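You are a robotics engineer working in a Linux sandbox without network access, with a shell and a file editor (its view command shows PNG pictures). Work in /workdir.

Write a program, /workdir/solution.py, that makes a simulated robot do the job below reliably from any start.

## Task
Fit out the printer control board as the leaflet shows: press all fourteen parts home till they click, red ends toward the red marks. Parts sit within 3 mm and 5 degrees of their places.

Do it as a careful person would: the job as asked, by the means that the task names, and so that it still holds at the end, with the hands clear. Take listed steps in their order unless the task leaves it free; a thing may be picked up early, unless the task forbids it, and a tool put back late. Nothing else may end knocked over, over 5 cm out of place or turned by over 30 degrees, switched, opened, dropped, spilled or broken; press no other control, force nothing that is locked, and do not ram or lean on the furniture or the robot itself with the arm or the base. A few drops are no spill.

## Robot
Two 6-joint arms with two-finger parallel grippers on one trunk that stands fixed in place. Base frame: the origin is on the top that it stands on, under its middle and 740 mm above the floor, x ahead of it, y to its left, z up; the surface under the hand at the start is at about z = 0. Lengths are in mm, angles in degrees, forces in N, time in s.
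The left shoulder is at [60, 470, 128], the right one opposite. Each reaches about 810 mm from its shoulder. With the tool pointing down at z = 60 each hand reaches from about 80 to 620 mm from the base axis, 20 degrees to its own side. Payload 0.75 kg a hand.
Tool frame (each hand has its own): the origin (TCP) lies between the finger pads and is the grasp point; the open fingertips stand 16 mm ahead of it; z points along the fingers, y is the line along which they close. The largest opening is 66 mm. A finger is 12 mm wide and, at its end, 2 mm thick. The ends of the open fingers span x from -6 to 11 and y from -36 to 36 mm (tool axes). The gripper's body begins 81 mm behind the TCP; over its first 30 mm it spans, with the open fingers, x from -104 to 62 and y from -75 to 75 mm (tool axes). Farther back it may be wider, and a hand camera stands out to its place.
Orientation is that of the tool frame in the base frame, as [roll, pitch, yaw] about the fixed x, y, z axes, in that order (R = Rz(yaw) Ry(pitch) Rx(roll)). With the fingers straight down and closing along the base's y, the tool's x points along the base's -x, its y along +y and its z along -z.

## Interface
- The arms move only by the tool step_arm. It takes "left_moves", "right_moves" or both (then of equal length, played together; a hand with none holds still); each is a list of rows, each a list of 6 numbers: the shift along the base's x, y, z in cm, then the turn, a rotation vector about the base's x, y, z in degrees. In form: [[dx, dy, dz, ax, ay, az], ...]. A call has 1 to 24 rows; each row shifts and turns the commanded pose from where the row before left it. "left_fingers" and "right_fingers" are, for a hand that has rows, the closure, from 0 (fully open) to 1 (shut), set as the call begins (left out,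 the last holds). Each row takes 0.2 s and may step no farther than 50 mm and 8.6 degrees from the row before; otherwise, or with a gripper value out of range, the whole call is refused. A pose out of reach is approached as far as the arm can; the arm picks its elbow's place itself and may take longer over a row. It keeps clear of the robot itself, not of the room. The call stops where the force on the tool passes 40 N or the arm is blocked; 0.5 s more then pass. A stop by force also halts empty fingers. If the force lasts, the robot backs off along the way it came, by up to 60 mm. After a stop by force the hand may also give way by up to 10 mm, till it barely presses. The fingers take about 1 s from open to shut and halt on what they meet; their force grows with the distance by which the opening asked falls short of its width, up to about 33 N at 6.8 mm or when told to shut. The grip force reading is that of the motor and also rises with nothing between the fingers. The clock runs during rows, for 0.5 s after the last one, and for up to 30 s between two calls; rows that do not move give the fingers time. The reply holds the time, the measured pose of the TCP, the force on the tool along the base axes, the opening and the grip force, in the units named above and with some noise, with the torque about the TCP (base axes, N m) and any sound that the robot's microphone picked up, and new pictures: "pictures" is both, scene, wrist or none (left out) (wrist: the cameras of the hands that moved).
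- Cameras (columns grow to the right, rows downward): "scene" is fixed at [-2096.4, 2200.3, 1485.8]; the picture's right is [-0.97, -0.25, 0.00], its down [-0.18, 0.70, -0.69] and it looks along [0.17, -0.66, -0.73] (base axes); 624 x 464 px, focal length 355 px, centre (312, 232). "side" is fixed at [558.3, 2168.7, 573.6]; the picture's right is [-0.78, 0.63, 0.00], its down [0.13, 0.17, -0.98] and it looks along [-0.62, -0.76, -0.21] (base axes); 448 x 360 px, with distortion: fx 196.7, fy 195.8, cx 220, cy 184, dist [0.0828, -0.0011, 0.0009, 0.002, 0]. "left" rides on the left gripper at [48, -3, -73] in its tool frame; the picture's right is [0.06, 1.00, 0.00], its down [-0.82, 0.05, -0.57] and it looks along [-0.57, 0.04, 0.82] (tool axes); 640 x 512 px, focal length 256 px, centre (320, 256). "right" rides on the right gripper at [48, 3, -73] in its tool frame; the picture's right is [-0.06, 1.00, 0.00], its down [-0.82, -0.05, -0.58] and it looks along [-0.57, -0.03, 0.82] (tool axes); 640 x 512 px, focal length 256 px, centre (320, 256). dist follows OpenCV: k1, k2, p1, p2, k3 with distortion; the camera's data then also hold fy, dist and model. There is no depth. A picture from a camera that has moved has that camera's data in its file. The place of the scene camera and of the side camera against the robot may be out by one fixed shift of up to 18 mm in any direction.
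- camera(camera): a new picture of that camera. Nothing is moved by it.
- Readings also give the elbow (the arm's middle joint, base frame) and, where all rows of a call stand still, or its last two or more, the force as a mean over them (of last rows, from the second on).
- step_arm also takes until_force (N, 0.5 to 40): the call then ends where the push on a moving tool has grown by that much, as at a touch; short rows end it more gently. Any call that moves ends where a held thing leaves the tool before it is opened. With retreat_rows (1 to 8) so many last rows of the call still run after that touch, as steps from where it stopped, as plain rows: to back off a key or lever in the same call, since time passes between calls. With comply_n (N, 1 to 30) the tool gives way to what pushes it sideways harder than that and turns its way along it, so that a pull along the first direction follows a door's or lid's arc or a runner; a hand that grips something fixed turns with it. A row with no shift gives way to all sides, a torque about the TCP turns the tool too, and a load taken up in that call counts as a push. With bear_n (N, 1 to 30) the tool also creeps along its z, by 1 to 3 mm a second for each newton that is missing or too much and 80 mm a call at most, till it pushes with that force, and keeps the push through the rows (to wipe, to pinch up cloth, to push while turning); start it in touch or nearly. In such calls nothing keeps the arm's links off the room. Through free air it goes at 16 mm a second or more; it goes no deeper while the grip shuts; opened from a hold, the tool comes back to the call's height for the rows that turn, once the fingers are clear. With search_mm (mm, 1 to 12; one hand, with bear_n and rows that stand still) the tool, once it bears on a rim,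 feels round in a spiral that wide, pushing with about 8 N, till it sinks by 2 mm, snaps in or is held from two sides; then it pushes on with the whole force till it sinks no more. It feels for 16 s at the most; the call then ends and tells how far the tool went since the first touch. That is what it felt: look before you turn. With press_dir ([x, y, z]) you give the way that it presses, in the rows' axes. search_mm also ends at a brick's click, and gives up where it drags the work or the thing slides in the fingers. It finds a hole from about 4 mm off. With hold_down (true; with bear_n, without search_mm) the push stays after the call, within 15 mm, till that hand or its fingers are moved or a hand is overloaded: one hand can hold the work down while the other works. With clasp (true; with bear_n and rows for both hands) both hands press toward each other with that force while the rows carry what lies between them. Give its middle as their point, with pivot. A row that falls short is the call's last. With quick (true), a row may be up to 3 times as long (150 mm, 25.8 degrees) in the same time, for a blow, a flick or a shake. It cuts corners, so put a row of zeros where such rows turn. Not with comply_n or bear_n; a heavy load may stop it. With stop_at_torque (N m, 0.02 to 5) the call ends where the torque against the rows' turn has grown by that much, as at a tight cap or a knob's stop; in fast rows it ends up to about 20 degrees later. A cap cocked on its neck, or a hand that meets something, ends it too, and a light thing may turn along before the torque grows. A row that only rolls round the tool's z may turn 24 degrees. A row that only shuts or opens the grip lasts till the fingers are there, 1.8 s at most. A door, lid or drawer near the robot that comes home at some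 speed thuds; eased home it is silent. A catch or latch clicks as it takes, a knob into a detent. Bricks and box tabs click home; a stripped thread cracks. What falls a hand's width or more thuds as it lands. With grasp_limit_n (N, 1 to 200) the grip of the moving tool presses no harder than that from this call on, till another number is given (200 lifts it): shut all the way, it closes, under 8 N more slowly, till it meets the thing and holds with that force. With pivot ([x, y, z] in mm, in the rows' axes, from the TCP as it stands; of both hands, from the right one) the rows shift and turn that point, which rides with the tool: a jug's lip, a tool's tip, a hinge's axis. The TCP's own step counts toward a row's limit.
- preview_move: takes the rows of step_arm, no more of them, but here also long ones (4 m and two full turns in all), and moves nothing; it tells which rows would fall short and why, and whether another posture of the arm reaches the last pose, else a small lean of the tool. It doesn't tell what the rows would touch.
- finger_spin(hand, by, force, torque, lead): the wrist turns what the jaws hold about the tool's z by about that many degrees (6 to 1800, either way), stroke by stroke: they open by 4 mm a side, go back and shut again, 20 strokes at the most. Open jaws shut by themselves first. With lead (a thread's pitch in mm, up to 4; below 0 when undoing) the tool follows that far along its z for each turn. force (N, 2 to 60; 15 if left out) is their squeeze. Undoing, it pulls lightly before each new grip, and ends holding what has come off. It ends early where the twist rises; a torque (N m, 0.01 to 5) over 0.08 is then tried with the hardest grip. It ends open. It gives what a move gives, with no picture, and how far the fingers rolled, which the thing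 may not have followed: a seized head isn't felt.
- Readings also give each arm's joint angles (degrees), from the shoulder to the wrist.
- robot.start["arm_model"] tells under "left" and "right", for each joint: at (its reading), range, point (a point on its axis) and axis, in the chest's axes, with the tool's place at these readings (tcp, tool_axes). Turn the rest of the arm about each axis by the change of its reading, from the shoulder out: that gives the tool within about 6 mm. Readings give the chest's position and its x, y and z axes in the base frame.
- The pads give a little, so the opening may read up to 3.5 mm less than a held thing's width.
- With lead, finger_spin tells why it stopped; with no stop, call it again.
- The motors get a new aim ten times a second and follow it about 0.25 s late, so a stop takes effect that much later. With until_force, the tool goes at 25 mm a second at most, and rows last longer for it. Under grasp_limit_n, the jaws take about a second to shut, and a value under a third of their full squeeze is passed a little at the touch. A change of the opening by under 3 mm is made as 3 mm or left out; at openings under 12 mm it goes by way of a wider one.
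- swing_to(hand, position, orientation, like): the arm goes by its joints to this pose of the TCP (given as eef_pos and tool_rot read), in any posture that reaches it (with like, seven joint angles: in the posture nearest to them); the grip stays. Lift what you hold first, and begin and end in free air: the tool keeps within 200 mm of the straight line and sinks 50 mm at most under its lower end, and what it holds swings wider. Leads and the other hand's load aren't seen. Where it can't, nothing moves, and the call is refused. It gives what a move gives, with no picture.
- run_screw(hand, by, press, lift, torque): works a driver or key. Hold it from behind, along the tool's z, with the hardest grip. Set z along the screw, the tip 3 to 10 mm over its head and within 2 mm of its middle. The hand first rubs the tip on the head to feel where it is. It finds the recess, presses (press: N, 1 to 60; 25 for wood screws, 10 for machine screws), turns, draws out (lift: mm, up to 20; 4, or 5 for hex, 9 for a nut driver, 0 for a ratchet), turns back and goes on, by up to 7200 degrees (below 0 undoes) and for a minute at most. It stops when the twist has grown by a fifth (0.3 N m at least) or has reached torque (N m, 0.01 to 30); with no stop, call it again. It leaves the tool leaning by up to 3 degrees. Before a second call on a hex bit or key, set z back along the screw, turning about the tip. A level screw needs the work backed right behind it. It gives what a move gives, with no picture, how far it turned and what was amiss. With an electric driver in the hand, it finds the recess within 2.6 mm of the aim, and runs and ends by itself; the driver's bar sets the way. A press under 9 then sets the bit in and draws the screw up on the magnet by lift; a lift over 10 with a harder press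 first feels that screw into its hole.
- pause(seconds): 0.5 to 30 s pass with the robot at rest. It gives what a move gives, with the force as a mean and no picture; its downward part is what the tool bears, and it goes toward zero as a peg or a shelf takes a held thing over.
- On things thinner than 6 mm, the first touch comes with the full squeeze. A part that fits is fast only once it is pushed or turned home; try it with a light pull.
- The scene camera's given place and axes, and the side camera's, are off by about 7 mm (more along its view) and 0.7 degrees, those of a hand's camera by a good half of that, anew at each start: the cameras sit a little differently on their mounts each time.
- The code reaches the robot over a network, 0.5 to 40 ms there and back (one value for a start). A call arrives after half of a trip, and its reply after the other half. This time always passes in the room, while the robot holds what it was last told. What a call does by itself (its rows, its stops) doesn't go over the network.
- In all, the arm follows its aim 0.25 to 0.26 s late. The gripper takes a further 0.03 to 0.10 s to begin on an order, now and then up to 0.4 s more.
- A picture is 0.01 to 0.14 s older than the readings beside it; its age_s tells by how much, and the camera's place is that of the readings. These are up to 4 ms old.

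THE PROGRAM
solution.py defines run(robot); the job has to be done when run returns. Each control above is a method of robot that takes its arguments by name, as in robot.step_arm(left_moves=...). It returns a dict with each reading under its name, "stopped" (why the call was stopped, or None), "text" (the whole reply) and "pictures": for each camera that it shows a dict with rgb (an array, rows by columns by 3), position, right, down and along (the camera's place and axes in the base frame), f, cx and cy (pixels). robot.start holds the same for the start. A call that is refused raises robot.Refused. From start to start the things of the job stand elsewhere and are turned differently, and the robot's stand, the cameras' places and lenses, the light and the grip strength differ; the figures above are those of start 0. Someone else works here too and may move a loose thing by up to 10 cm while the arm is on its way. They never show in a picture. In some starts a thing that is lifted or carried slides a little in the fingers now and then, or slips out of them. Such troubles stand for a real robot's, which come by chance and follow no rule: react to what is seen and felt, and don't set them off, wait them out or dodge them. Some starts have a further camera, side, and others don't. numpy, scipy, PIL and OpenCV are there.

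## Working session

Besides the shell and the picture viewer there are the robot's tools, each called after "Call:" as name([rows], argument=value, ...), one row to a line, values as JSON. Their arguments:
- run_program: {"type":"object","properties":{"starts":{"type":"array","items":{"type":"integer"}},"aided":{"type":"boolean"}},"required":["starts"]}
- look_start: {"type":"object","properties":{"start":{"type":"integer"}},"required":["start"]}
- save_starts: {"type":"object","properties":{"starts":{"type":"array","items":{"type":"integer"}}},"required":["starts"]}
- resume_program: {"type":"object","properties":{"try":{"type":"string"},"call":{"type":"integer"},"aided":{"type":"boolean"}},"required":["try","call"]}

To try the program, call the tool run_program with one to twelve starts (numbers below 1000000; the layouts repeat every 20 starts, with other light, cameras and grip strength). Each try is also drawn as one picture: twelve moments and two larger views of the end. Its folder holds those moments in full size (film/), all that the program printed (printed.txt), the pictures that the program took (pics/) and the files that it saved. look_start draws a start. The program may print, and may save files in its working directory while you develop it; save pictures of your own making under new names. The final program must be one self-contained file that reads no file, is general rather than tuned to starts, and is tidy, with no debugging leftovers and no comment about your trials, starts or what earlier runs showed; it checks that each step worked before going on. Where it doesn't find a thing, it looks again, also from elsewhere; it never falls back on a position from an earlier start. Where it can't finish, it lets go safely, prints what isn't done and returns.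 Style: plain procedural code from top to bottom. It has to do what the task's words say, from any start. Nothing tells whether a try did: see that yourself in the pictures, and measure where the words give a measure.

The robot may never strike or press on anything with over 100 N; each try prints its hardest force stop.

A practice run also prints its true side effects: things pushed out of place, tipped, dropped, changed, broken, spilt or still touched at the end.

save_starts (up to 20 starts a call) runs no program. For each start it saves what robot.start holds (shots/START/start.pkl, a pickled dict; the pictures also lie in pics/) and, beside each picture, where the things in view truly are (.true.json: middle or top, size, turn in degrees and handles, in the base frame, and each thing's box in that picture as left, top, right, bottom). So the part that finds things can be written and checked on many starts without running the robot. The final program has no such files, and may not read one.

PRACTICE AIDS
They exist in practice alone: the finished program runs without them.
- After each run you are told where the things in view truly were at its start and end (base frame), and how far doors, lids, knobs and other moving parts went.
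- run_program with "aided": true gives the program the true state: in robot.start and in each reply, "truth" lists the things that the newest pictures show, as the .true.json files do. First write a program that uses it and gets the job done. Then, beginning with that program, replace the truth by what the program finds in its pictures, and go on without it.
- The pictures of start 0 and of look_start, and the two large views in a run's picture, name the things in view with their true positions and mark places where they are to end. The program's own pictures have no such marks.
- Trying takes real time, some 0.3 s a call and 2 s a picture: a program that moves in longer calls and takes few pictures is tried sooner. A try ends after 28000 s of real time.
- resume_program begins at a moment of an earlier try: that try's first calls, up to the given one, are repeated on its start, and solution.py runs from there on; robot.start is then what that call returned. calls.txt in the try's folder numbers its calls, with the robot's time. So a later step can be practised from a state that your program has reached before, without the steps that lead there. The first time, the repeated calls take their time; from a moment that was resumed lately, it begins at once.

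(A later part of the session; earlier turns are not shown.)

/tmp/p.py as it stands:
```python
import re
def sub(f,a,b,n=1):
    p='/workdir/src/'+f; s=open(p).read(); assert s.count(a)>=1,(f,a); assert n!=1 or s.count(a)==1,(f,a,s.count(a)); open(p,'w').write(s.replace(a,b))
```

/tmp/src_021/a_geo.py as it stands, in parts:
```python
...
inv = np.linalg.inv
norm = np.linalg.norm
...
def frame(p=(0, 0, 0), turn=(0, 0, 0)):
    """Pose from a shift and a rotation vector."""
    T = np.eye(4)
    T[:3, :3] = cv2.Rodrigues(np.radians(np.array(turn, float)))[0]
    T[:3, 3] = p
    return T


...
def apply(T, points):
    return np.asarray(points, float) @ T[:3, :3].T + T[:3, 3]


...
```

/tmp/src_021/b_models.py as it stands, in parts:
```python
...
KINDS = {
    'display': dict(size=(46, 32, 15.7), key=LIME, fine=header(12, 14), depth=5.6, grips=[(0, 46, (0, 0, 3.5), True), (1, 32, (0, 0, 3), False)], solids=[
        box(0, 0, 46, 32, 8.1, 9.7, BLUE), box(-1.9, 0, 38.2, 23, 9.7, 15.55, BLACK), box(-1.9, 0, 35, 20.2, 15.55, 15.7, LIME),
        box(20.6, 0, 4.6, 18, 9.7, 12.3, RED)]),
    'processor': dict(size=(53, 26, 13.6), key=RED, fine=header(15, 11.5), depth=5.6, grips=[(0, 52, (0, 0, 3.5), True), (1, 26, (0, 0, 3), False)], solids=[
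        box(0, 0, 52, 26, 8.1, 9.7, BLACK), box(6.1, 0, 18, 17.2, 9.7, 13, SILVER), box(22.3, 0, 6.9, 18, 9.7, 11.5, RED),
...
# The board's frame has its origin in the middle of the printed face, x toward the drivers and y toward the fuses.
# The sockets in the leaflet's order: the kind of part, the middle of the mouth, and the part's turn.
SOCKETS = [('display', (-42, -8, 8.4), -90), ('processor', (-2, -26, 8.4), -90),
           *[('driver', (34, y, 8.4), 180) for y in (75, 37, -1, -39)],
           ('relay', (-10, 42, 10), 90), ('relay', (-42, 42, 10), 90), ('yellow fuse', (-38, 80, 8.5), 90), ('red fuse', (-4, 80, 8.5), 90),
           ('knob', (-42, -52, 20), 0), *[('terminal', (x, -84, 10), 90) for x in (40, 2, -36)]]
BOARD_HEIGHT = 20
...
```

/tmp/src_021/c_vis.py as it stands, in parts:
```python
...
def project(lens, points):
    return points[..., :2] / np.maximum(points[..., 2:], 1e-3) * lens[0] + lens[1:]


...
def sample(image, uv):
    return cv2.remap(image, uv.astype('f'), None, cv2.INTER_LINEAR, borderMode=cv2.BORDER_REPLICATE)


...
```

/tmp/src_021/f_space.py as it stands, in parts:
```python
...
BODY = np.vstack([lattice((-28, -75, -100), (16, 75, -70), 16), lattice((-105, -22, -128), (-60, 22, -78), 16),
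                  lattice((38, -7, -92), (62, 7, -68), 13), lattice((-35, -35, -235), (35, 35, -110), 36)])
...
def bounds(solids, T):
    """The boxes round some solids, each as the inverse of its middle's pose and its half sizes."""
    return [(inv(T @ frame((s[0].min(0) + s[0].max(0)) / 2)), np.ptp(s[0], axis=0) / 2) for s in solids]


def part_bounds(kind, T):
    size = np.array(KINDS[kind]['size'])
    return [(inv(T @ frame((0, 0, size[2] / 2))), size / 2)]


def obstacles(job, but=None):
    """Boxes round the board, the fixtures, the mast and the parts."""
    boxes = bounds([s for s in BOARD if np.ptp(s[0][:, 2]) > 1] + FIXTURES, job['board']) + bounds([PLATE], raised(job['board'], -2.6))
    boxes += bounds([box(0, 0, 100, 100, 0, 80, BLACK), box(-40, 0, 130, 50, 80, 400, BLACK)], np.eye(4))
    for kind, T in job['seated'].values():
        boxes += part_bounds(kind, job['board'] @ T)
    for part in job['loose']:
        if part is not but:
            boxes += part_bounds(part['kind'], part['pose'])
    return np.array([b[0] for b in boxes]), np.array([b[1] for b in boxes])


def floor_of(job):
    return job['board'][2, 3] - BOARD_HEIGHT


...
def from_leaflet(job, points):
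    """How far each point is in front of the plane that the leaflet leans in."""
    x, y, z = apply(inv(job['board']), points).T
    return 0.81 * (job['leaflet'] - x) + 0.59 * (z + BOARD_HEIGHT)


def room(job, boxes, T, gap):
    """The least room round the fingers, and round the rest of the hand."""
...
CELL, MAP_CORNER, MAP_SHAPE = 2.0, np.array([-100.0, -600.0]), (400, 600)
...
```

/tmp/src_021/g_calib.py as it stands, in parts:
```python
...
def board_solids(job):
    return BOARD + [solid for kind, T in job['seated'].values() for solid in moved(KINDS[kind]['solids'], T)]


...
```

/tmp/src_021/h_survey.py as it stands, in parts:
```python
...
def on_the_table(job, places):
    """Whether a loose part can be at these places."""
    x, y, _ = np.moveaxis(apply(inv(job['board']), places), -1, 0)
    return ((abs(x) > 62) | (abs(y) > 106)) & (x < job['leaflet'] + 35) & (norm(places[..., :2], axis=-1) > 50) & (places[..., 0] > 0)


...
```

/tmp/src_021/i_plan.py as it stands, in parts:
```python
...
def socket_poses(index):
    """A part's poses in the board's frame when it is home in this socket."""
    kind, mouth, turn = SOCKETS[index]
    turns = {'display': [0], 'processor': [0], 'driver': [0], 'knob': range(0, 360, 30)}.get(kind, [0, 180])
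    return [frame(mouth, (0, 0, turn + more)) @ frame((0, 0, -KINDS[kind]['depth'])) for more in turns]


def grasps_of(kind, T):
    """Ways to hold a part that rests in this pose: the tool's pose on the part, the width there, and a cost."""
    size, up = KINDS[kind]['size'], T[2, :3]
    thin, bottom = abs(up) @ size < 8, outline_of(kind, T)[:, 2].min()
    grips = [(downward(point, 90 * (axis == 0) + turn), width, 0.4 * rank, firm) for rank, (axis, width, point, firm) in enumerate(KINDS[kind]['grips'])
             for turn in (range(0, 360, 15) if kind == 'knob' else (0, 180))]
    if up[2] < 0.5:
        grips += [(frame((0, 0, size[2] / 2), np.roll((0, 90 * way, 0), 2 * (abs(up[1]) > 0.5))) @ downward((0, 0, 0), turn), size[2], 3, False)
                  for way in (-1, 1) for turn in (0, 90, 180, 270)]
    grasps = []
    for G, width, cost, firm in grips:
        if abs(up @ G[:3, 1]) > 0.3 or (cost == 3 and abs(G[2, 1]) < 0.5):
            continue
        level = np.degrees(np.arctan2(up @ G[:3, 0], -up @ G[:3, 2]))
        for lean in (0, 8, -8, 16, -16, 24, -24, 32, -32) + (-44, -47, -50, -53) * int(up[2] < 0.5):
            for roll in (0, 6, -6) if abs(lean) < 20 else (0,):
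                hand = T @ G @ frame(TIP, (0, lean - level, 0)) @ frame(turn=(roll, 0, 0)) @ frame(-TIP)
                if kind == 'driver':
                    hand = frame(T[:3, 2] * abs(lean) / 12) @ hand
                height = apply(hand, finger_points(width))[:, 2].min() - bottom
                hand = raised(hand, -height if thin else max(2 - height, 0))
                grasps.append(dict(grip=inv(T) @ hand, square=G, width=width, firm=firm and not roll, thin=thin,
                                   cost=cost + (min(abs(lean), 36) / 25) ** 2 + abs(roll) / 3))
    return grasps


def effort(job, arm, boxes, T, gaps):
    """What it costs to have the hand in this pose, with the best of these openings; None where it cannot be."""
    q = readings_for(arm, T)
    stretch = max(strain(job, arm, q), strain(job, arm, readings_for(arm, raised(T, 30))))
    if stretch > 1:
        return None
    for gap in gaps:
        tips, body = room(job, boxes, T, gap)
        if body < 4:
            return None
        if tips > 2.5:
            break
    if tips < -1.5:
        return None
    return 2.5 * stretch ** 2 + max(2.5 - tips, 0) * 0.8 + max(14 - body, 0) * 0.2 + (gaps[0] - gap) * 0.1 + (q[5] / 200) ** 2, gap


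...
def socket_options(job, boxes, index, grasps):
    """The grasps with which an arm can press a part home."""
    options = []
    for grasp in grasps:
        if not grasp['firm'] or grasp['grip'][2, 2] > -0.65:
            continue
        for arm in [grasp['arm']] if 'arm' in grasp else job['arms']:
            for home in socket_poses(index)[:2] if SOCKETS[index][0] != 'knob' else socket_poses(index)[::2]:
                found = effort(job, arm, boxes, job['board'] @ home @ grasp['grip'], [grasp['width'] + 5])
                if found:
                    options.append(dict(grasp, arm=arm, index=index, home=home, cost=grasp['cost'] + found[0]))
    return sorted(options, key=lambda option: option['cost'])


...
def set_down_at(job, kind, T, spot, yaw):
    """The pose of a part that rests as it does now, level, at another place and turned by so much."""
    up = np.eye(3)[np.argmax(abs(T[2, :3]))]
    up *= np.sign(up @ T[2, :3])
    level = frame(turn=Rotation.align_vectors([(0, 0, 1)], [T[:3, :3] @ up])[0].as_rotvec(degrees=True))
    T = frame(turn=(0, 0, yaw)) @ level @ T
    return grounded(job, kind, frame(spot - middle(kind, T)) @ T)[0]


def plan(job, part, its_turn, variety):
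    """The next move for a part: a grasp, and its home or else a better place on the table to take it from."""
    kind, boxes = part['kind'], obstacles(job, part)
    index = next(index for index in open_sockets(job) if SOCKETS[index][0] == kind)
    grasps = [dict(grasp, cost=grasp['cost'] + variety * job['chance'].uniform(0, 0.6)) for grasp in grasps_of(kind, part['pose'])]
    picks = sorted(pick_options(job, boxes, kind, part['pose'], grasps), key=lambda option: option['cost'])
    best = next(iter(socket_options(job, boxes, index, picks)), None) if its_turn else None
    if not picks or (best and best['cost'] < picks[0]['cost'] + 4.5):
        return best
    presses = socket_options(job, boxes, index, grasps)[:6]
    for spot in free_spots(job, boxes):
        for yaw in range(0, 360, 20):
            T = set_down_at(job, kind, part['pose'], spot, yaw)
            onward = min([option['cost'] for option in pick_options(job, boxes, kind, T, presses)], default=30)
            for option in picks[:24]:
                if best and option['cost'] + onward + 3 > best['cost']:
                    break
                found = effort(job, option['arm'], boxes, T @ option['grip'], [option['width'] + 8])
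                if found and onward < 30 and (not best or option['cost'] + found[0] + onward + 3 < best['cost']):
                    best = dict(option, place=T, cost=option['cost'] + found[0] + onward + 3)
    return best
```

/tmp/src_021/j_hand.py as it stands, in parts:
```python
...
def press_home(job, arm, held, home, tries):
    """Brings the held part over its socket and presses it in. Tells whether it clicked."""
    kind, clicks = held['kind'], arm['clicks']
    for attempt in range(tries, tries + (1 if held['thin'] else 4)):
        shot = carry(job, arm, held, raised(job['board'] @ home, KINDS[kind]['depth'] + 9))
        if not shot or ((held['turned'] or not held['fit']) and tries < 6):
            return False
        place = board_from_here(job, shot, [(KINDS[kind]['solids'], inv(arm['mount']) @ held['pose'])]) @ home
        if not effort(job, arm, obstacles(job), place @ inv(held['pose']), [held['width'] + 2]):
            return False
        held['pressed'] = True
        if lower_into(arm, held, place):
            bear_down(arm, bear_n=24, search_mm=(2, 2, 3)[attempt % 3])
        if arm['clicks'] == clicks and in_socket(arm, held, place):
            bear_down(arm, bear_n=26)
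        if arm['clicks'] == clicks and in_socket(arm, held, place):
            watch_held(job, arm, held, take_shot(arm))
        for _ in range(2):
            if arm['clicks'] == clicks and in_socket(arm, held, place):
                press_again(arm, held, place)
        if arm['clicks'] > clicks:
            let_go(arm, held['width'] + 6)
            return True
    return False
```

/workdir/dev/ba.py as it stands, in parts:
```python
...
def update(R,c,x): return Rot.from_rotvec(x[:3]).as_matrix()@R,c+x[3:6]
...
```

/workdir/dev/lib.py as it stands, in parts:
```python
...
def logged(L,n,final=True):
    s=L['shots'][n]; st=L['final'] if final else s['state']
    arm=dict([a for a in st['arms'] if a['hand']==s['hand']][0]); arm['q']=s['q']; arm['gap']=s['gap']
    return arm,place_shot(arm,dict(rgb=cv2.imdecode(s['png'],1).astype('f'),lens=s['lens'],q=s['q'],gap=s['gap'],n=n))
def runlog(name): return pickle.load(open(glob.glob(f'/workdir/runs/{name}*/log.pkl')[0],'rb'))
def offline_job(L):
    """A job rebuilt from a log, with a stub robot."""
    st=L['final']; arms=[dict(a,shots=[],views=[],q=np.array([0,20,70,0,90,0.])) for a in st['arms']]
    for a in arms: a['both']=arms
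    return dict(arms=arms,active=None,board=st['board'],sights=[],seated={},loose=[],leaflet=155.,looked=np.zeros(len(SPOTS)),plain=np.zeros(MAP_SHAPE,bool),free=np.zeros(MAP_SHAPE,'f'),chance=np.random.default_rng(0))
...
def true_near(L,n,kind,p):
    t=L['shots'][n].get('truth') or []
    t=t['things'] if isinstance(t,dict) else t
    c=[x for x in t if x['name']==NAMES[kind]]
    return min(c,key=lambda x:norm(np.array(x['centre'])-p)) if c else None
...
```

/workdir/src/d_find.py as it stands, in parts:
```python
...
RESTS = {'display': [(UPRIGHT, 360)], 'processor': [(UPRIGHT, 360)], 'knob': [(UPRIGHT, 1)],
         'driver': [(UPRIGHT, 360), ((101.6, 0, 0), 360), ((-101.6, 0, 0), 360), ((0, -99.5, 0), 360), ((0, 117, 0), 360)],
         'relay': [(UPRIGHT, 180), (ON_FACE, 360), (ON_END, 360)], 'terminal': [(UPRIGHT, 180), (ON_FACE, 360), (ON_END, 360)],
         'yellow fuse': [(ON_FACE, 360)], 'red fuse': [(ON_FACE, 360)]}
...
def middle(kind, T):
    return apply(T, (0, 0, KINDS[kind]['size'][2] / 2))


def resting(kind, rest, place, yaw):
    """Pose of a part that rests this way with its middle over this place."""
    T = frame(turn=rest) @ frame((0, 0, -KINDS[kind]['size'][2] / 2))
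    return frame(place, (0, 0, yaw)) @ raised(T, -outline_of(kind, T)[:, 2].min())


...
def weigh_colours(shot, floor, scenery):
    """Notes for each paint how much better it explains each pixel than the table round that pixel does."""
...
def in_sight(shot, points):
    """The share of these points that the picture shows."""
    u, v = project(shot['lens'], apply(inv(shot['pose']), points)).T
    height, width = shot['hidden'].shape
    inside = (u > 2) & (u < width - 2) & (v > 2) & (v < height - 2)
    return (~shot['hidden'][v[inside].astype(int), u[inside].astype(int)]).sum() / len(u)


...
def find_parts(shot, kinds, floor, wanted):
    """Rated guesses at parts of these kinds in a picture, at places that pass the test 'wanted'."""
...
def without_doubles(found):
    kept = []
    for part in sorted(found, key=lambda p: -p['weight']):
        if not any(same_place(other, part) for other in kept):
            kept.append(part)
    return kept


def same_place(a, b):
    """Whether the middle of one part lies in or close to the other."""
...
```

View /tmp/a.png

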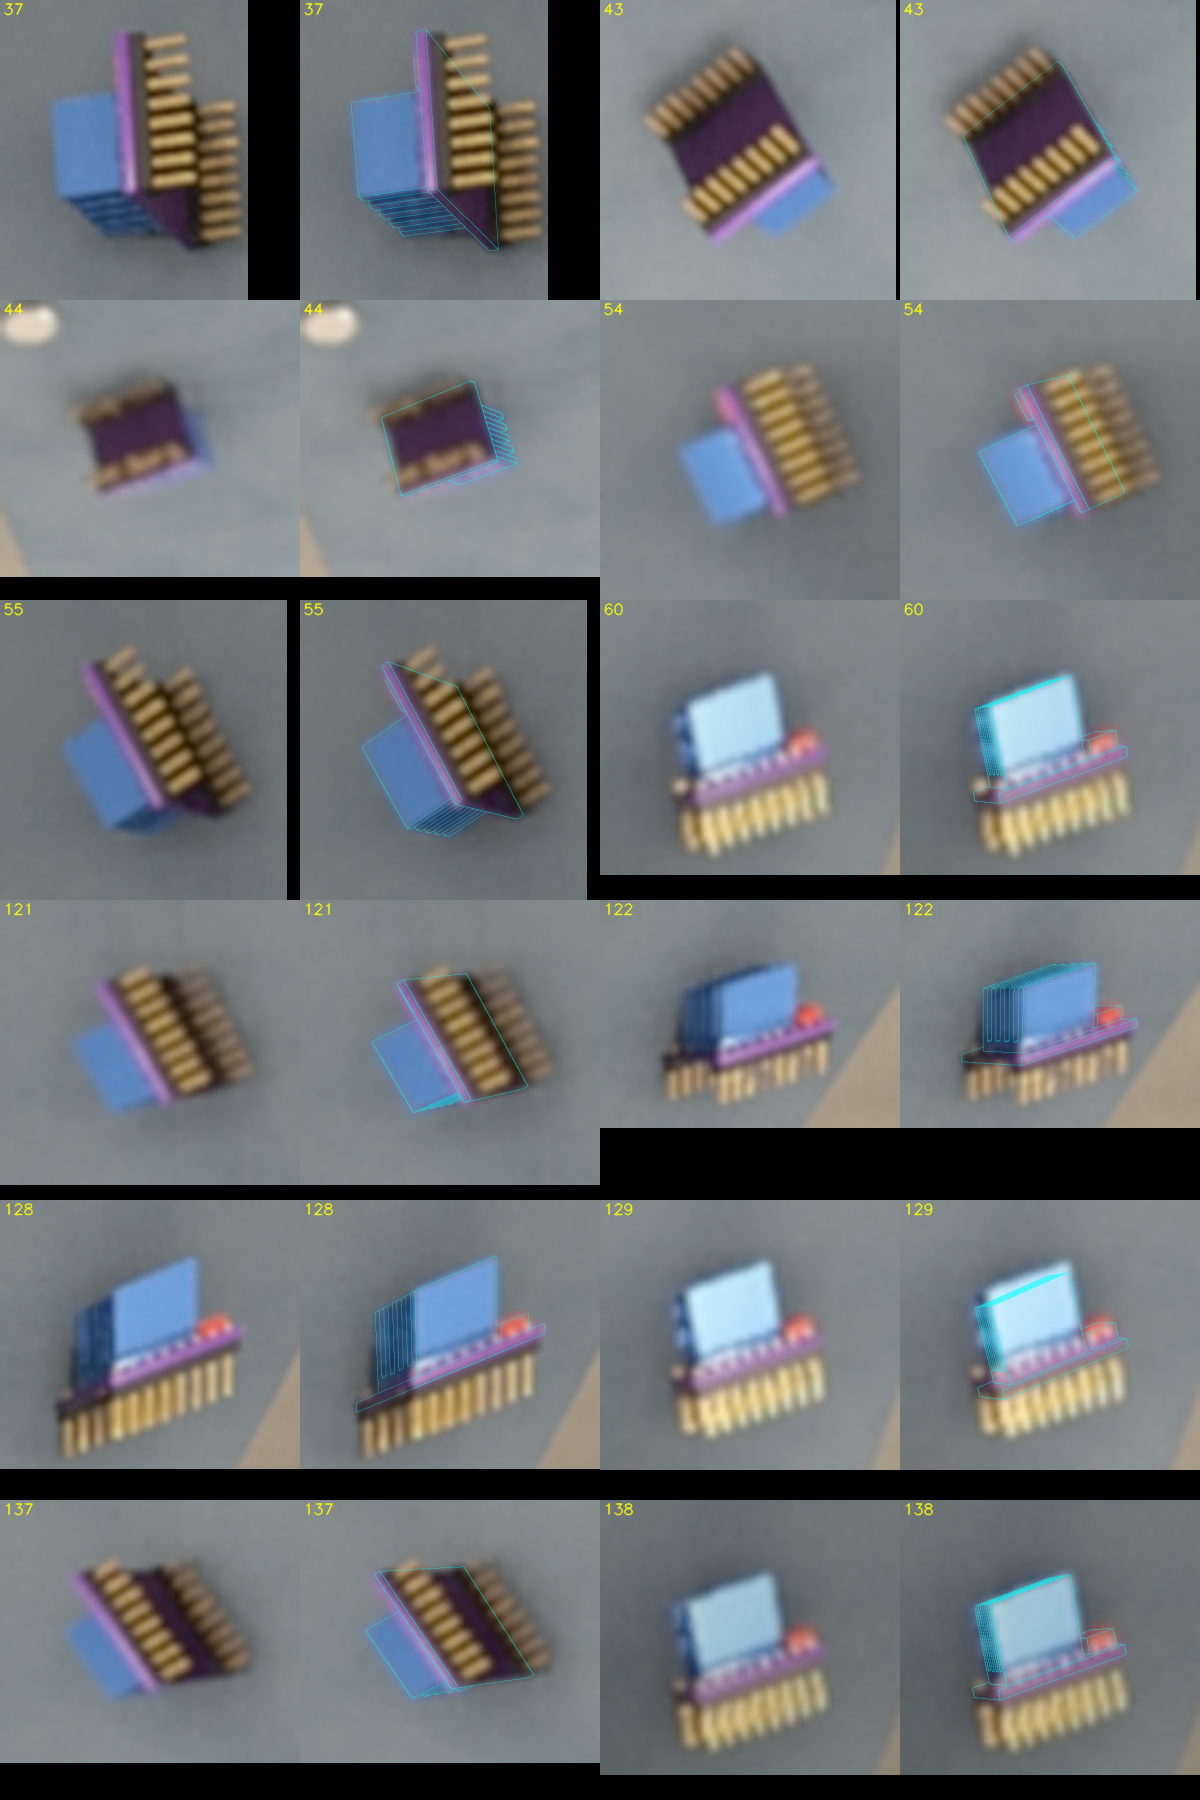

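```bash
cd /workdir && cat > dev/t_tip2.py <<'E'
from lib import *
from multiprocessing import Pool
cv2.setNumThreads(1)
def one(name):
    L=runlog(name); out=[]; N=0; margins=[]
    for s in L['shots']:
        if 'held' in s or s['gap']<64 or s['n']<18 or len(s['state']['seated'])>7: continue
        arm,sh=logged(L,s['n'],False); job=dict(s['state']); C=inv(sh['pose'])
        if not s['state']['leaflet']!=155: continue
        sh=weigh_colours(sh,floor_of(job)+1,[(board_solids(job),C@job['board'])])
        f=[p for p in find_parts(sh,['driver','relay'],floor_of(job)+1,lambda at:on_the_table(job,at) and norm(at-sh['pose'][:3,3])<380) if p['rating']>5.5]
        for p in without_doubles(f):
            N+=1; c=middle(p['kind'],p['pose']); t=true_near(L,s['n'],p['kind'],c)
            odd=lambda p:p['kind']=='driver' and p['pose'][2,2]<.5
            if odd(p) and p['rating']>6.3:
                r=[o for o in f if same_place(o,p) and not odd(o)]; r=max(r,key=lambda o:o['weight']) if r else None
                near=[(x['name'],round(norm(np.array(x['centre'])[:2]-c[:2]))) for x in s['truth'] if 'centre' in x and norm(np.array(x['centre'])[:2]-c[:2])<25]
                out.append(f"{name} {s['n']} {c.round()} up {p['pose'][2,:3].round(1)} r {p['rating']:.1f} w {p['weight']:.2f} px {p['pixels']:.1f} rival "+(f"{r['kind']} r {r['rating']:.1f} w {r['weight']:.2f}" if r else '-')+f" {near}")
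            elif not odd(p):
                r=[o['weight'] for o in f if same_place(o,p) and odd(o)]
                if r: margins.append((p['weight']-max(r),p['pixels']))
    return N,out,margins
with Pool(2) as P: R=P.map(one,sys.argv[1:],1)
print(sum(r[0] for r in R)); print('\n'.join(o for r in R for o in r[1]))
m=np.array([x for r in R for x in r[2]]); print(len(m),np.percentile(m[:,0],[0,5,25,50]),'close',np.sort(m[m[:,1]>1.3,0])[:10])
E
time ./py dev/t_tip2.py 021_start65 021_start66 021_start68 021_start69 021_start71 021_start72 021_start73 021_start74 021_start75 021_start76 021_start77 020_start56
```

```text
543
021_start65 23 [ 154. -156.    7.] up [-0.   1.  -0.2] r 7.1 w 8.36 px 1.0 rival driver r 6.9 w 8.54 [('stepper driver', 13)]
021_start65 32 [ 235. -115.    9.] up [ 1.   0.  -0.2] r 6.7 w 7.89 px 0.8 rival - []
021_start65 57 [133. -34.   7.] up [ 0.  -1.  -0.2] r 6.8 w 7.37 px 1.5 rival - [('plug-in relay', 2)]
021_start68 38 [532. 241.   7.] up [-0.  -1.  -0.2] r 7.9 w 8.22 px 1.0 rival - [('stepper driver', 19)]
021_start77 19 [109. -59.   7.] up [ 0.  -1.  -0.2] r 6.9 w 7.89 px 1.0 rival - [('processor module', 13)]
111 [0.09 0.3  0.6  0.77] close [0.29 0.29 0.34 0.42 0.48 0.49 0.5  0.5  0.56 0.58]
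real	7m3.934s
user	13m43.847s
sys	0m1.197s
```

```bash
cd /workdir && cat > /tmp/e2.py <<'E'
exec(open('/tmp/p.py').read())
sub('d_find.py',", ((0, -99.5, 0), 360), ((0, 117, 0), 360)]",", ((0, -99.5, 0), 360)]")
sub('f_space.py',"""        boxes += part_bounds(kind, job['board'] @ T)
""","""        boxes += bounds(KINDS[kind]['solids'], job['board'] @ T)
""")
sub('i_plan.py',"(-44, -47, -50, -53) * int(up[2] < 0.5)","(-44, -47, -50, -53, -56, -59) * int(up[2] < 0.5)")
sub('i_plan.py',"frame(T[:3, 2] * abs(lean) / 12) @ hand","frame(T[:3, 2] * min(abs(lean), 28) / 12) @ hand")
sub('i_plan.py',"def effort(job, arm, boxes, T, gaps):","def effort(job, arm, boxes, T, gaps, least=-1.5):")
sub('i_plan.py',"""with the best of these openings; None where it cannot be.""","""with the best of these openings; None where it cannot be with the least room asked.""")
sub('i_plan.py',"    if tips < -1.5:","    if tips < least:")
sub('i_plan.py',"""[grasp['width'] + 5])
                if found:
                    options.append(dict(grasp, arm=arm, index=index, home=home, cost=grasp['cost'] + found[0]))""","""[grasp['width'] + 5], 0.7)
                if found:
                    options.append(dict(grasp, arm=arm, index=index, home=home, cost=grasp['cost'] + found[0] + slant))""")
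sub('i_plan.py',"""        if not grasp['firm'] or grasp['grip'][2, 2] > -0.65:
""","""        slant = 12 * max(grasp['grip'][2, 2] + 0.82, 0)
        if not grasp['firm'] or slant > 2:
""")
sub('i_plan.py',"""    up = np.eye(3)[np.argmax(abs(T[2, :3]))]
    up *= np.sign(up @ T[2, :3])
""","""    up = max((frame(turn=rest)[2, :3] for rest, _ in RESTS[kind]), key=lambda up: up @ T[2, :3])
""")
sub('j_hand.py',"[held['width'] + 2]):","[held['width'] + 1], 0):")
sub('j_hand.py',"search_mm=(2, 2, 3)[attempt % 3])","search_mm=2 if held['thin'] and attempt % 3 < 2 else 3)")
E
python3 /tmp/e2.py; cat > dev/t_sock.py <<'E'
from lib import *
L=runlog('021_start75'); job=offline_job(L); job['free']=np.full(MAP_SHAPE,99.,'f')
for a in job['arms']: a.update(zero=np.zeros(6),tool=np.eye(4))
for idx,rests in [(i,r) for i in map(int,sys.argv[1:]) for r in RESTS[SOCKETS[i][0]]]:
    kind=SOCKETS[idx][0]; line_=f'{idx} {kind[:6]} {rests[0]}: '
    for bx in (295,345):
        for by in (-153,-103,-53,-3,47,97):
            job['board']=frame((bx,by,20)); job['seated']={i:(SOCKETS[i][0],socket_poses(i)[0]) for i in range(idx)}
            T=resting(kind,rests[0],(200,0,2),0); g=[x for x in grasps_of(kind,T) if room(job,(np.array([inv(frame((0,0,-999)))]),np.ones((1,3))),T@x['grip'],x['width'])[1]>4 or from_leaflet(job,apply(T@x['grip'],BODY)).min()<4]
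            o=socket_options(job,obstacles(job),idx,g)
            if o:
                d=(o[0]['home']@o[0]['grip'])[:3,2]; line_+=f" {o[0]['cost']:.1f}{o[0]['arm']['hand'][0]}{np.degrees(np.arccos(-d[2])):.0f}{'+-'[int(d[np.argmax(abs(d[:2]))]<0)]}"
            else: line_+=' NONE'
    print(line_)
E
time ./py dev/t_sock.py 0 1 2 3 4 5 6 7 8 9 10 11 12 13
```

```text
0 displa (0, 0, 0):  0.1r0+ 0.1r0+ 0.1r0+ 0.1r0+ 0.1l0+ 0.1l0+ 0.1r0+ 0.1r0+ 0.1r0+ 0.1r0+ 0.1l0+ 0.1l0+
1 proces (0, 0, 0):  0.1r0+ 0.1r0+ 0.1r0+ 0.1r0+ 0.1l0+ 0.1l0+ 0.1r0+ 0.1r0+ 0.1r0+ 0.1r0+ 0.1l0+ 0.1l0+
2 driver (0, 0, 0):  0.1r0+ 0.1r0+ 0.1l0+ 0.1l0+ 0.1l0+ 0.1l0+ 0.1r0+ 0.1r0+ 0.1l0+ 0.1l0+ 0.1l0+ 0.0l0+
2 driver (101.6, 0, 0):  NONE NONE NONE NONE NONE NONE NONE NONE NONE NONE NONE NONE
2 driver (-101.6, 0, 0):  4.6l49- 4.6l49- 4.5l49- 4.5l49- 4.5l49- 4.5l49- 4.6l49- 4.6l49- 4.5l49- 4.5l49- 4.5l49- 4.5l49-
2 driver (0, -99.5, 0):  3.3r44+ 3.4r44+ 3.4l44+ 3.3l44+ 3.3l44+ 3.3l44+ 3.4r44+ 3.4r44+ 3.4l44+ 3.4l44+ 3.3l44+ 3.3l44+
3 driver (0, 0, 0):  0.1r0+ 0.1r0+ 0.1r0+ 0.1l0+ 0.1l0+ 0.1l0+ 0.1r0+ 0.1r0+ 0.2r0+ 0.1l0+ 0.1l0+ 0.1l0+
3 driver (101.6, 0, 0):  NONE NONE NONE NONE NONE NONE NONE NONE NONE NONE NONE NONE
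3 driver (-101.6, 0, 0):  4.7l49- 4.6l49- 4.5l49- 4.5l49- 4.5l49- 4.5l49- 4.7l49- 4.6l49- 4.6l49- 4.5l49- 4.5l49- 4.5l49-
3 driver (0, -99.5, 0):  3.3r44+ 3.3r44+ 3.4r44+ 3.3l44+ 3.3l44+ 3.3l44+ 3.3r44+ 3.4r44+ 3.4r44+ 3.4l44+ 3.4l44+ 3.3l44+
4 driver (0, 0, 0):  0.1r0+ 0.1r0+ 0.1r0+ 0.1r0+ 0.1l0+ 0.1l0+ 0.0r0+ 0.1r0+ 0.1r0+ 0.2r8+ 0.1l0+ 0.1l0+
4 driver (101.6, 0, 0):  4.5r49+ 4.5r49+ 4.5r49+ 4.5r49+ 4.6r49+ 4.6r49+ 4.5r49+ 4.5r49+ 4.5r49+ 4.5r49+ 4.6r49+ 4.6r49+
4 driver (-101.6, 0, 0):  4.7l49- 4.6l49- 4.6l49- 4.5l49- 4.5l49- 4.5l49- 4.7l49- 4.7l49- 4.6l49- 4.6l49- 4.5l49- 4.5l49-
4 driver (0, -99.5, 0):  3.3r44+ 3.3r44+ 3.3r44+ 3.4r44+ 3.3l44+ 3.3l44+ 3.3r44+ 3.3r44+ 3.4r44+ 3.4r44+ 3.4l44+ 3.3l44+
5 driver (0, 0, 0):  0.1r0+ 0.1r0+ 0.1r0+ 0.1r0+ 0.1l0+ 0.1l0+ 0.0r0+ 0.1r0+ 0.1r0+ 0.1r0+ 0.2l8+ 0.1l0+
5 driver (101.6, 0, 0):  5.6r49+ 5.7r49+ 5.7r49+ 5.7r49+ 5.7r49+ 5.8r49+ 5.7r49+ 5.7r49+ 5.7r49+ 5.7r49+ 5.7r49+ 5.8r49+
5 driver (-101.6, 0, 0):  NONE NONE NONE NONE NONE NONE NONE NONE NONE NONE NONE NONE
5 driver (0, -99.5, 0):  3.3r44+ 3.3r44+ 3.3r44+ 3.3r44+ 3.4l44+ 3.3l44+ 3.3r44+ 3.3r44+ 3.4r44+ 3.4r44+ 3.4l44+ 3.4l44+
6 relay (0, 0, 0):  0.1r0+ 0.1r0+ 0.1r0+ 0.1l0+ 0.1l0+ 0.1l0+ 0.1r0+ 0.1r0+ 0.1r0+ 0.1l0+ 0.1l0+ 0.1l0+
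6 relay (90, 0, 0):  2.1r34- 2.1r34- 2.2r34+ 2.1l34- 2.1l34- 2.1l34- 2.1r34- 2.3r34+ 2.3r34+ 2.3l34+ 2.1l34- 2.1l34-
6 relay (0, 90, 0):  2.5r34- 2.8r34+ 2.8r34+ 2.8l34- 2.7l34- 2.5l34+ 2.7r34+ 2.8r34+ 2.8r34+ 2.8l34- 2.7l34- 2.5l34+
7 relay (0, 0, 0):  0.1r0+ 0.1r0+ 0.1r0+ 0.1l0+ 0.1l0+ 0.1l0+ 0.1r0+ 0.1r0+ 0.1r0+ 0.1l0+ 0.1l0+ 0.1l0+
7 relay (90, 0, 0):  2.1r34- 2.1r34- 2.1r34- 2.1l34- 2.1l34- 2.1l34- 2.1r34- 2.1r34- 2.3r34+ 2.2l34- 2.1l34- 2.1l34-
7 relay (0, 90, 0):  2.5r34- 2.8r34+ 2.8r34+ 2.8l34- 2.7l34+ 2.5l34+ 2.6r34- 2.8r34+ 2.8r34+ 2.8l34- 2.7l34- 2.5l34+
8 yellow (90, 0, 0):  2.5r37+ 2.5r37+ 2.5l37+ 2.5l37+ 2.4l37+ 2.4l37+ 2.5r37+ 2.5r37+ 2.5l37+ 2.5l37+ 2.5l37+ 2.5l37+
9 red fu (90, 0, 0):  2.4r37- 2.9r37- 2.7l37- 2.4l37- 2.4l37- 2.4l37- 2.8r37- NONE NONE 2.7l37- 2.4l37- 2.4l37-
10 knob (0, 0, 0):  0.0r0+ 0.0r0+ 0.0r0+ 0.0r0+ 0.0l0- 0.0l0- 0.0r0+ 0.0r0+ 0.0r0+ 0.0r0+ 0.0r0+ 0.0l0-
11 termin (0, 0, 0):  0.0r0+ 0.1r0+ 0.1r0+ 0.1r0+ 0.1r0+ 0.1l0+ 0.0r0+ 0.0r0+ 0.1r0+ 0.1r0+ 0.1r0+ 0.2l8+
11 termin (90, 0, 0):  2.2r34+ 2.2r34+ 2.2r34+ 2.3r34+ 2.3r34+ 2.3l34+ 2.3r34+ 2.3r34+ 2.3r34+ 2.3r34+ 2.3r34+ 2.3l34+
11 termin (0, 90, 0):  2.5r34- 2.5r34- 2.5r34- 2.7r34+ 2.8r34+ 2.8l34- 2.5r34- 2.5r34- 2.7r34+ 2.7r34+ 2.8r34+ 2.8l34-
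12 termin (0, 0, 0):  0.0r0+ 0.1r0+ 0.1r0+ 0.1r0+ 0.1r0+ 0.1l0+ 0.0r0+ 0.0r0+ 0.1r0+ 0.1r0+ 0.1r0+ 0.1l0+
12 termin (90, 0, 0):  2.1r34- 2.1r34- 2.1r34- 2.1r34- 2.2r34- 2.3l34+ 2.1r34- 2.1r34- 2.1r34- 2.2r34- 2.3r34+ 2.3l34+
12 termin (0, 90, 0):  2.6r34+ 2.6r34+ 2.7r34+ 2.7r34+ 2.8r34+ 2.8r34+ 2.6r34+ 2.6r34+ 2.7r34+ 2.7r34+ 2.8r34+ 2.8r34+
13 termin (0, 0, 0):  0.1r0+ 0.1r0+ 0.1r0+ 0.1r0+ 0.1r0+ 0.1l0+ 0.0r0+ 0.1r0+ 0.1r0+ 0.1r0+ 0.1r0+ 0.1l0+
13 termin (90, 0, 0):  2.1r34- 2.1r34- 2.1r34- 2.1r34- 2.1r34- 2.1l34- 2.1r34- 2.1r34- 2.1r34- 2.1r34- 2.3r34+ 2.3l34+
13 termin (0, 90, 0):  2.6r34+ 2.7r34+ 2.7r34+ 2.7r34+ 2.8r34+ 2.9r34+ 2.6r34+ 2.6r34+ 2.7r34+ 2.7r34+ 2.8r34+ 2.8r34+
real	0m46.161s
user	0m46.000s
sys	0m0.084s
```

```bash
cd /workdir && cat > dev/t_leaf.py <<'E'
from lib import *
best=[]
for name in ('021_start75','021_start70','021_start66','021_start72'):
    L=runlog(name)
    for s in L['shots']:
        if 'held' in s or s['gap']<60: continue
        arm,sh=logged(L,s['n']); B=L['final']['board']; x0=L['final']['leaflet']
        u,v=np.meshgrid(np.linspace(150,-150,900),np.linspace(215,0,645))
        P=apply(B,np.stack([x0+5+v*.59,u,-20+v*.81],-1))
        c=P[322,450]; n=B[:3,:3]@[-.81,0,.59]; r=sh['pose'][:3,3]-c
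        f=in_sight(sh,P[::40,::40].reshape(-1,3))
        best.append((f**4*(r@n/norm(r))/norm(r),sample(sh['rgb'],project(sh['lens'],apply(inv(sh['pose']),P))-.5),name,s['n']))
best.sort(key=lambda b:-b[0]); print([(b[2:],b[0]) for b in best[:2]])
cv2.imwrite('/tmp/a.png',best[0][1][...,::-1])
E
./py dev/t_leaf.py
```

```text
[(('021_start72', 14), np.float64(0.001995743827207325)), (('021_start75', 7), np.float64(0.0019327033320628074))][ WARN:0@18.759] global loadsave.cpp:1063 imwrite_ Unsupported depth image for selected encoder is fallbacked to CV_8U.
```

View /tmp/a.png

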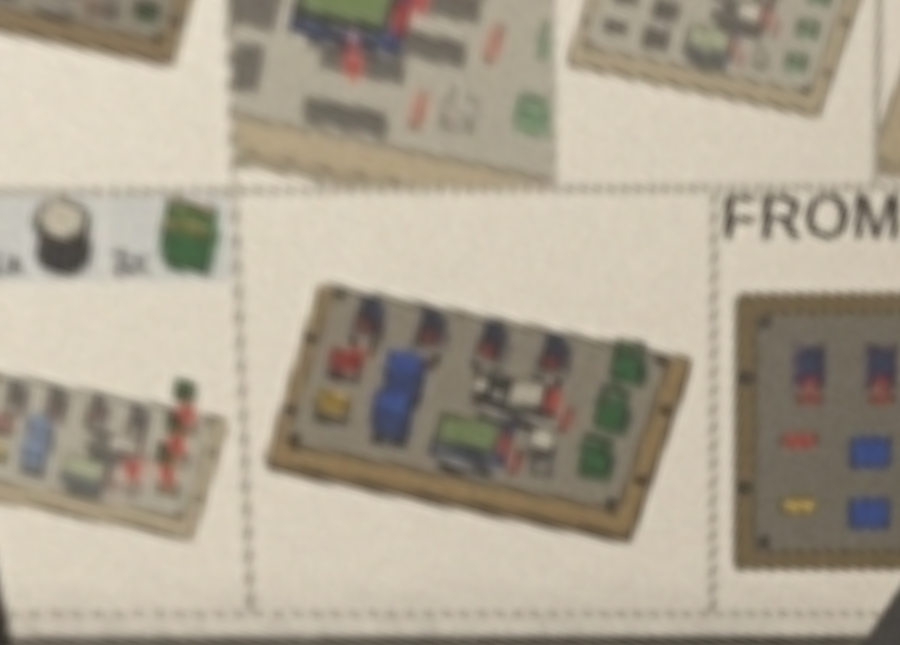

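```bash
cd /workdir && cat > /tmp/e3.py <<'E'
exec(open('/tmp/p.py').read())
sub('b_models.py',"""           ('relay', (-10, 42, 10), 90), ('relay', (-42, 42, 10), 90), ('yellow fuse', (-38, 80, 8.5), 90), ('red fuse', (-4, 80, 8.5), 90),
""","""           ('red fuse', (-4, 80, 8.5), 90), ('yellow fuse', (-38, 80, 8.5), 90), ('relay', (-10, 42, 10), 90), ('relay', (-42, 42, 10), 90),
""")
sub('b_models.py',"# The sockets in the leaflet's order: the kind","# The sockets in the order of the leaflet's steps, the low parts of a step first: the kind")
sub('i_plan.py',"slant > 2:","slant > 1.7:")
sub('i_plan.py','''at another place and turned by so much."""
    up = max((frame(turn=rest)[2, :3] for rest, _ in RESTS[kind]), key=lambda up: up @ T[2, :3])
''','''at another place and turned by so much.
    A driver on its side is raised so far that it drops on to its pins."""
    up = max((frame(turn=rest)[2, :3] for rest, _ in RESTS[kind]), key=lambda up: up @ T[2, :3]) + (0, 0, 5 * (kind == 'driver'))
''')
sub('i_plan.py',"""    presses = socket_options(job, boxes, index, grasps)[:6]
""","""    presses = socket_options(job, boxes, index, grasps_of(kind, set_down_at(job, kind, part['pose'], middle(kind, part['pose']), 0)))[:6]
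""")
E
python3 /tmp/e3.py; ./py dev/t_sock.py 6 7 8 9; dev/inc 021_start66 6 | head -30; dev/inc 021_start75 5 | head -30; dev/inc 021_start70 8 | head -12
```

```text
6 red fu (90, 0, 0):  2.4r37- 2.5r37+ 2.5l37+ 2.4l37- 2.4l37- 2.4l37- 2.5r37+ 2.5r37+ 2.5l37+ 2.5l37+ 2.4l37- 2.4l37-
7 yellow (90, 0, 0):  2.4r37- 2.4r37- 2.4l37- 2.4l37- 2.4l37- 2.4l37- 2.4r37- 2.5r37+ 2.5l37+ 2.4l37- 2.4l37- 2.4l37-
8 relay (0, 0, 0):  0.1r0+ 0.1r0+ 0.1r0+ 0.1l0+ 0.1l0+ 0.1l0+ 0.1r0+ 0.1r0+ 0.1r0+ 0.1l0+ 0.1l0+ 0.1l0+
8 relay (90, 0, 0):  2.1r34- 2.1r34- 2.2r34+ 2.1l34- 2.1l34- 2.1l34- 2.1r34- 2.3r34+ 2.3r34+ 2.3l34+ 2.1l34- 2.1l34-
8 relay (0, 90, 0):  2.5r34- 2.8r34+ 2.8r34+ 2.8l34- 2.7l34- 2.5l34+ 2.7r34+ 2.8r34+ 2.8r34+ 2.8l34- 2.7l34- 2.5l34+
9 relay (0, 0, 0):  0.1r0+ 0.1r0+ 0.1r0+ 0.1l0+ 0.1l0+ 0.1l0+ 0.1r0+ 0.1r0+ 0.1r0+ 0.1l0+ 0.1l0+ 0.1l0+
9 relay (90, 0, 0):  2.1r34- 2.1r34- 2.1r34- 2.1l34- 2.1l34- 2.1l34- 2.1r34- 2.1r34- 2.3r34+ 2.2l34- 2.1l34- 2.1l34-
9 relay (0, 90, 0):  2.5r34- 2.8r34+ 2.8r34+ 2.8l34- 2.7l34+ 2.5l34+ 2.6r34- 2.8r34+ 2.8r34+ 2.8l34- 2.7l34- 2.5l34+
[161/54] ==== 6 relay
[164/56] examine left relay [478. 251.4 15.7] t11.2 -> relay [478.1 251. 17.4] t12.8
[164/56] pick left w 22 gap 37 tilt 24 cost 1.1 home tip [-0. 0. 16.]
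[168/58] held fit 0.00 [] [-0. -0. -0.] tip [-0. -0.2 15.6] gap 20.7
[170/59] held fit 0.00 match 0.68 [-0. -0. -0.] tip [-0. -0.2 15.6] gap 20.7
[170/59] BACK
[172/60] held fit 0.50 match 0.70 [ 0.8 -0.4 -0.1] tip [ 0. -1.1 15.5] gap 20.7
[178/62] examine left relay [478.1 251. 17.4] t20.0 -> relay [479.4 250.7 17.5] t12.2
[178/62] pick left w 22 gap 37 tilt 24 cost 1.1 home tip [-0. -0. 16.]
[183/64] held fit 0.00 [] [-0. 0. 0.] tip [-0. -0.8 15.9] gap 20.7
[185/65] held fit 0.00 match 0.72 [-0. 0. 0.] tip [-0. -0.8 15.9] gap 20.7
[185/65] BACK
[187/66] held fit 0.58 match 0.73 [ 0.2 -0.1 -0.2] tip [ 0.1 -1. 15.9] gap 20.7
[194/68] examine left relay [479.4 250.7 17.5] t20.0 -> relay [480.8 250.5 18.4] t12.2
[194/68] pick left w 22 gap 37 tilt 24 cost 1.2 home tip [-0. 0. 16.]
[198/70] held fit 0.00 [] [ 0. -0. 0.] tip [ 0. -0.3 14.9] gap 20.7
[200/71] held fit 0.00 match 0.68 [ 0. -0. 0.] tip [ 0. -0.3 14.9] gap 20.7
[200/71] BACK
[202/72] held fit 0.46 match 0.69 [ 0.4 0.2 -0. ] tip [ 0.1 -0.6 15.2] gap 20.7
[208/74] examine left relay [480.8 250.5 18.4] t20.0 -> relay [481.3 250.7 17.3] t12.1
[208/74] pick left w 22 gap 37 tilt 24 cost 1.6 home tip [ 0. -0. 16.]
[213/76] held fit 0.00 [] [-0. 0. -0.] tip [ 0. 0.7 16.1] gap 20.7
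[215/77] held fit 0.00 match 0.68 [-0. 0. -0.] tip [ 0. 0.7 16.1] gap 20.7
[215/77] BACK
[217/78] held fit 0.48 match 0.71 [ 0.3 -0.2 -0.1] tip [-0. 0.3 16. ] gap 20.7
[223/80] examine left relay [481.3 250.7 17.3] t20.0 -> relay [480.9 251. 17.6] t12.1
[223/80] pick left w 22 gap 37 tilt 24 cost 1.8 home tip [ 0. -0. 16.]
[229/82] held fit 0.00 [] [0. 0. 0.] tip [ 0. 0.1 16.8] gap 20.7
[231/83] held fit 0.00 match 0.70 [0. 0. 0.] tip [ 0. 0.1 16.8] gap 20.7
[231/83] BACK
[159/56] ==== 5 driver
[164/58] examine right driver [258.3 133.8 12.4] t11.0 -> driver [257.9 134.2 14.1] t9.3
[164/58] pick right w 10.1 gap 25.1 tilt 24 cost 1.4 home tip [-1. 0. 16.]
[168/60] held fit 0.00 [] [ 0. 0. -0.] tip [-0.5 -0. 16.2] gap 9.0
[170/61] held fit 0.00 match 0.61 [ 0. 0. -0.] tip [-0.5 -0. 16.2] gap 8.8
[170/61] BACK
[172/62] held fit 0.54 match 0.71 [ 0.2 -0. -0. ] tip [-0.3 0.1 16.3] gap 8.8
[180/64] examine right driver [257.9 134.2 14.1] t20.0 -> driver [257.8 133.9 14.5] t9.5
[180/64] pick right w 10.1 gap 25.1 tilt 24 cost 1.4 home tip [-1. -0. 16.]
[185/66] held fit 0.00 [] [-0. -0. -0.] tip [-0.8 -0. 15.2] gap 8.8
[187/67] held fit 0.00 match 0.57 [-0. -0. -0.] tip [-0.8 -0. 15.2] gap 8.8
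[187/67] BACK
[189/68] held fit 0.51 match 0.69 [ 0.4 0.1 -0. ] tip [-0.5 0.1 15.5] gap 8.8
[196/70] examine right driver [257.8 133.9 14.5] t20.0 -> driver [258. 134.9 13.3] t10.2
[196/70] pick right w 10.1 gap 25.1 tilt 24 cost 1.4 home tip [-1. -0. 16.]
[200/72] held fit 0.00 [] [0. 0. 0.] tip [-1.1 -0. 15.3] gap 8.8
[202/73] held fit 0.56 match 0.61 [ 1. 0.4 -0. ] tip [-0.3 0.1 16. ] gap 8.8
[210/73] press True 3 [ 0.6 0.2 2.4 -0. -0.1 0. ] [ 0.2 -0.5 -2.4 -1.9 0.7 -0.3] 8.8 [9.8 7.8 4.7]
[205/76] ==== 8 yellow fuse
[208/78] examine left yellow fuse L [ 247.1 -203.1 2.7] t12.3 -> yellow fuse L [ 244.1 -202.5 3.4] t11.8
[208/78] pick left w 19 gap 34 tilt 50 cost 4.4 home tip [-0. 1. 13.5]
[216/80] held fit 0.00 [] [ 0. -0. 0.] tip [ 0. 2.3 12.2] gap 17.7
[218/81] held fit 0.00 match 0.69 turn 2 0.70 [ 0. -0. 0.] tip [ 0. 2.3 12.2] gap 17.9
[218/81] BACK
[220/82] held fit 0.82 match 0.69 [-0.3 -0. -0. ] tip [-0. 2. 12.4] gap 17.9
[228/84] examine left yellow fuse L [ 244.1 -202.5 3.4] t20.0 -> yellow fuse L [ 244.2 -204.6 3.7] t12.9
[228/84] pick left w 19 gap 34 tilt 50 cost 5.3 home tip [-0. 1. 13.5]
[236/86] held fit 0.54 [] [-0. -0.1 -0. ] tip [ 0. 2.6 12.7] gap 17.7
[238/87] held fit 0.88 match 0.72 turn 2 0.74 [0.3 0.2 0. ] tip [-0.1 2.9 12.7] gap 17.7
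[244/87] press True 2 [ 0.8 -0.1 6.4 -0.1 -0.3 -0. ] [-0.8 -1.3 0.1 -1.5 0.9 -0.3] 17.7 [-1.2 0.1 2.6]
```

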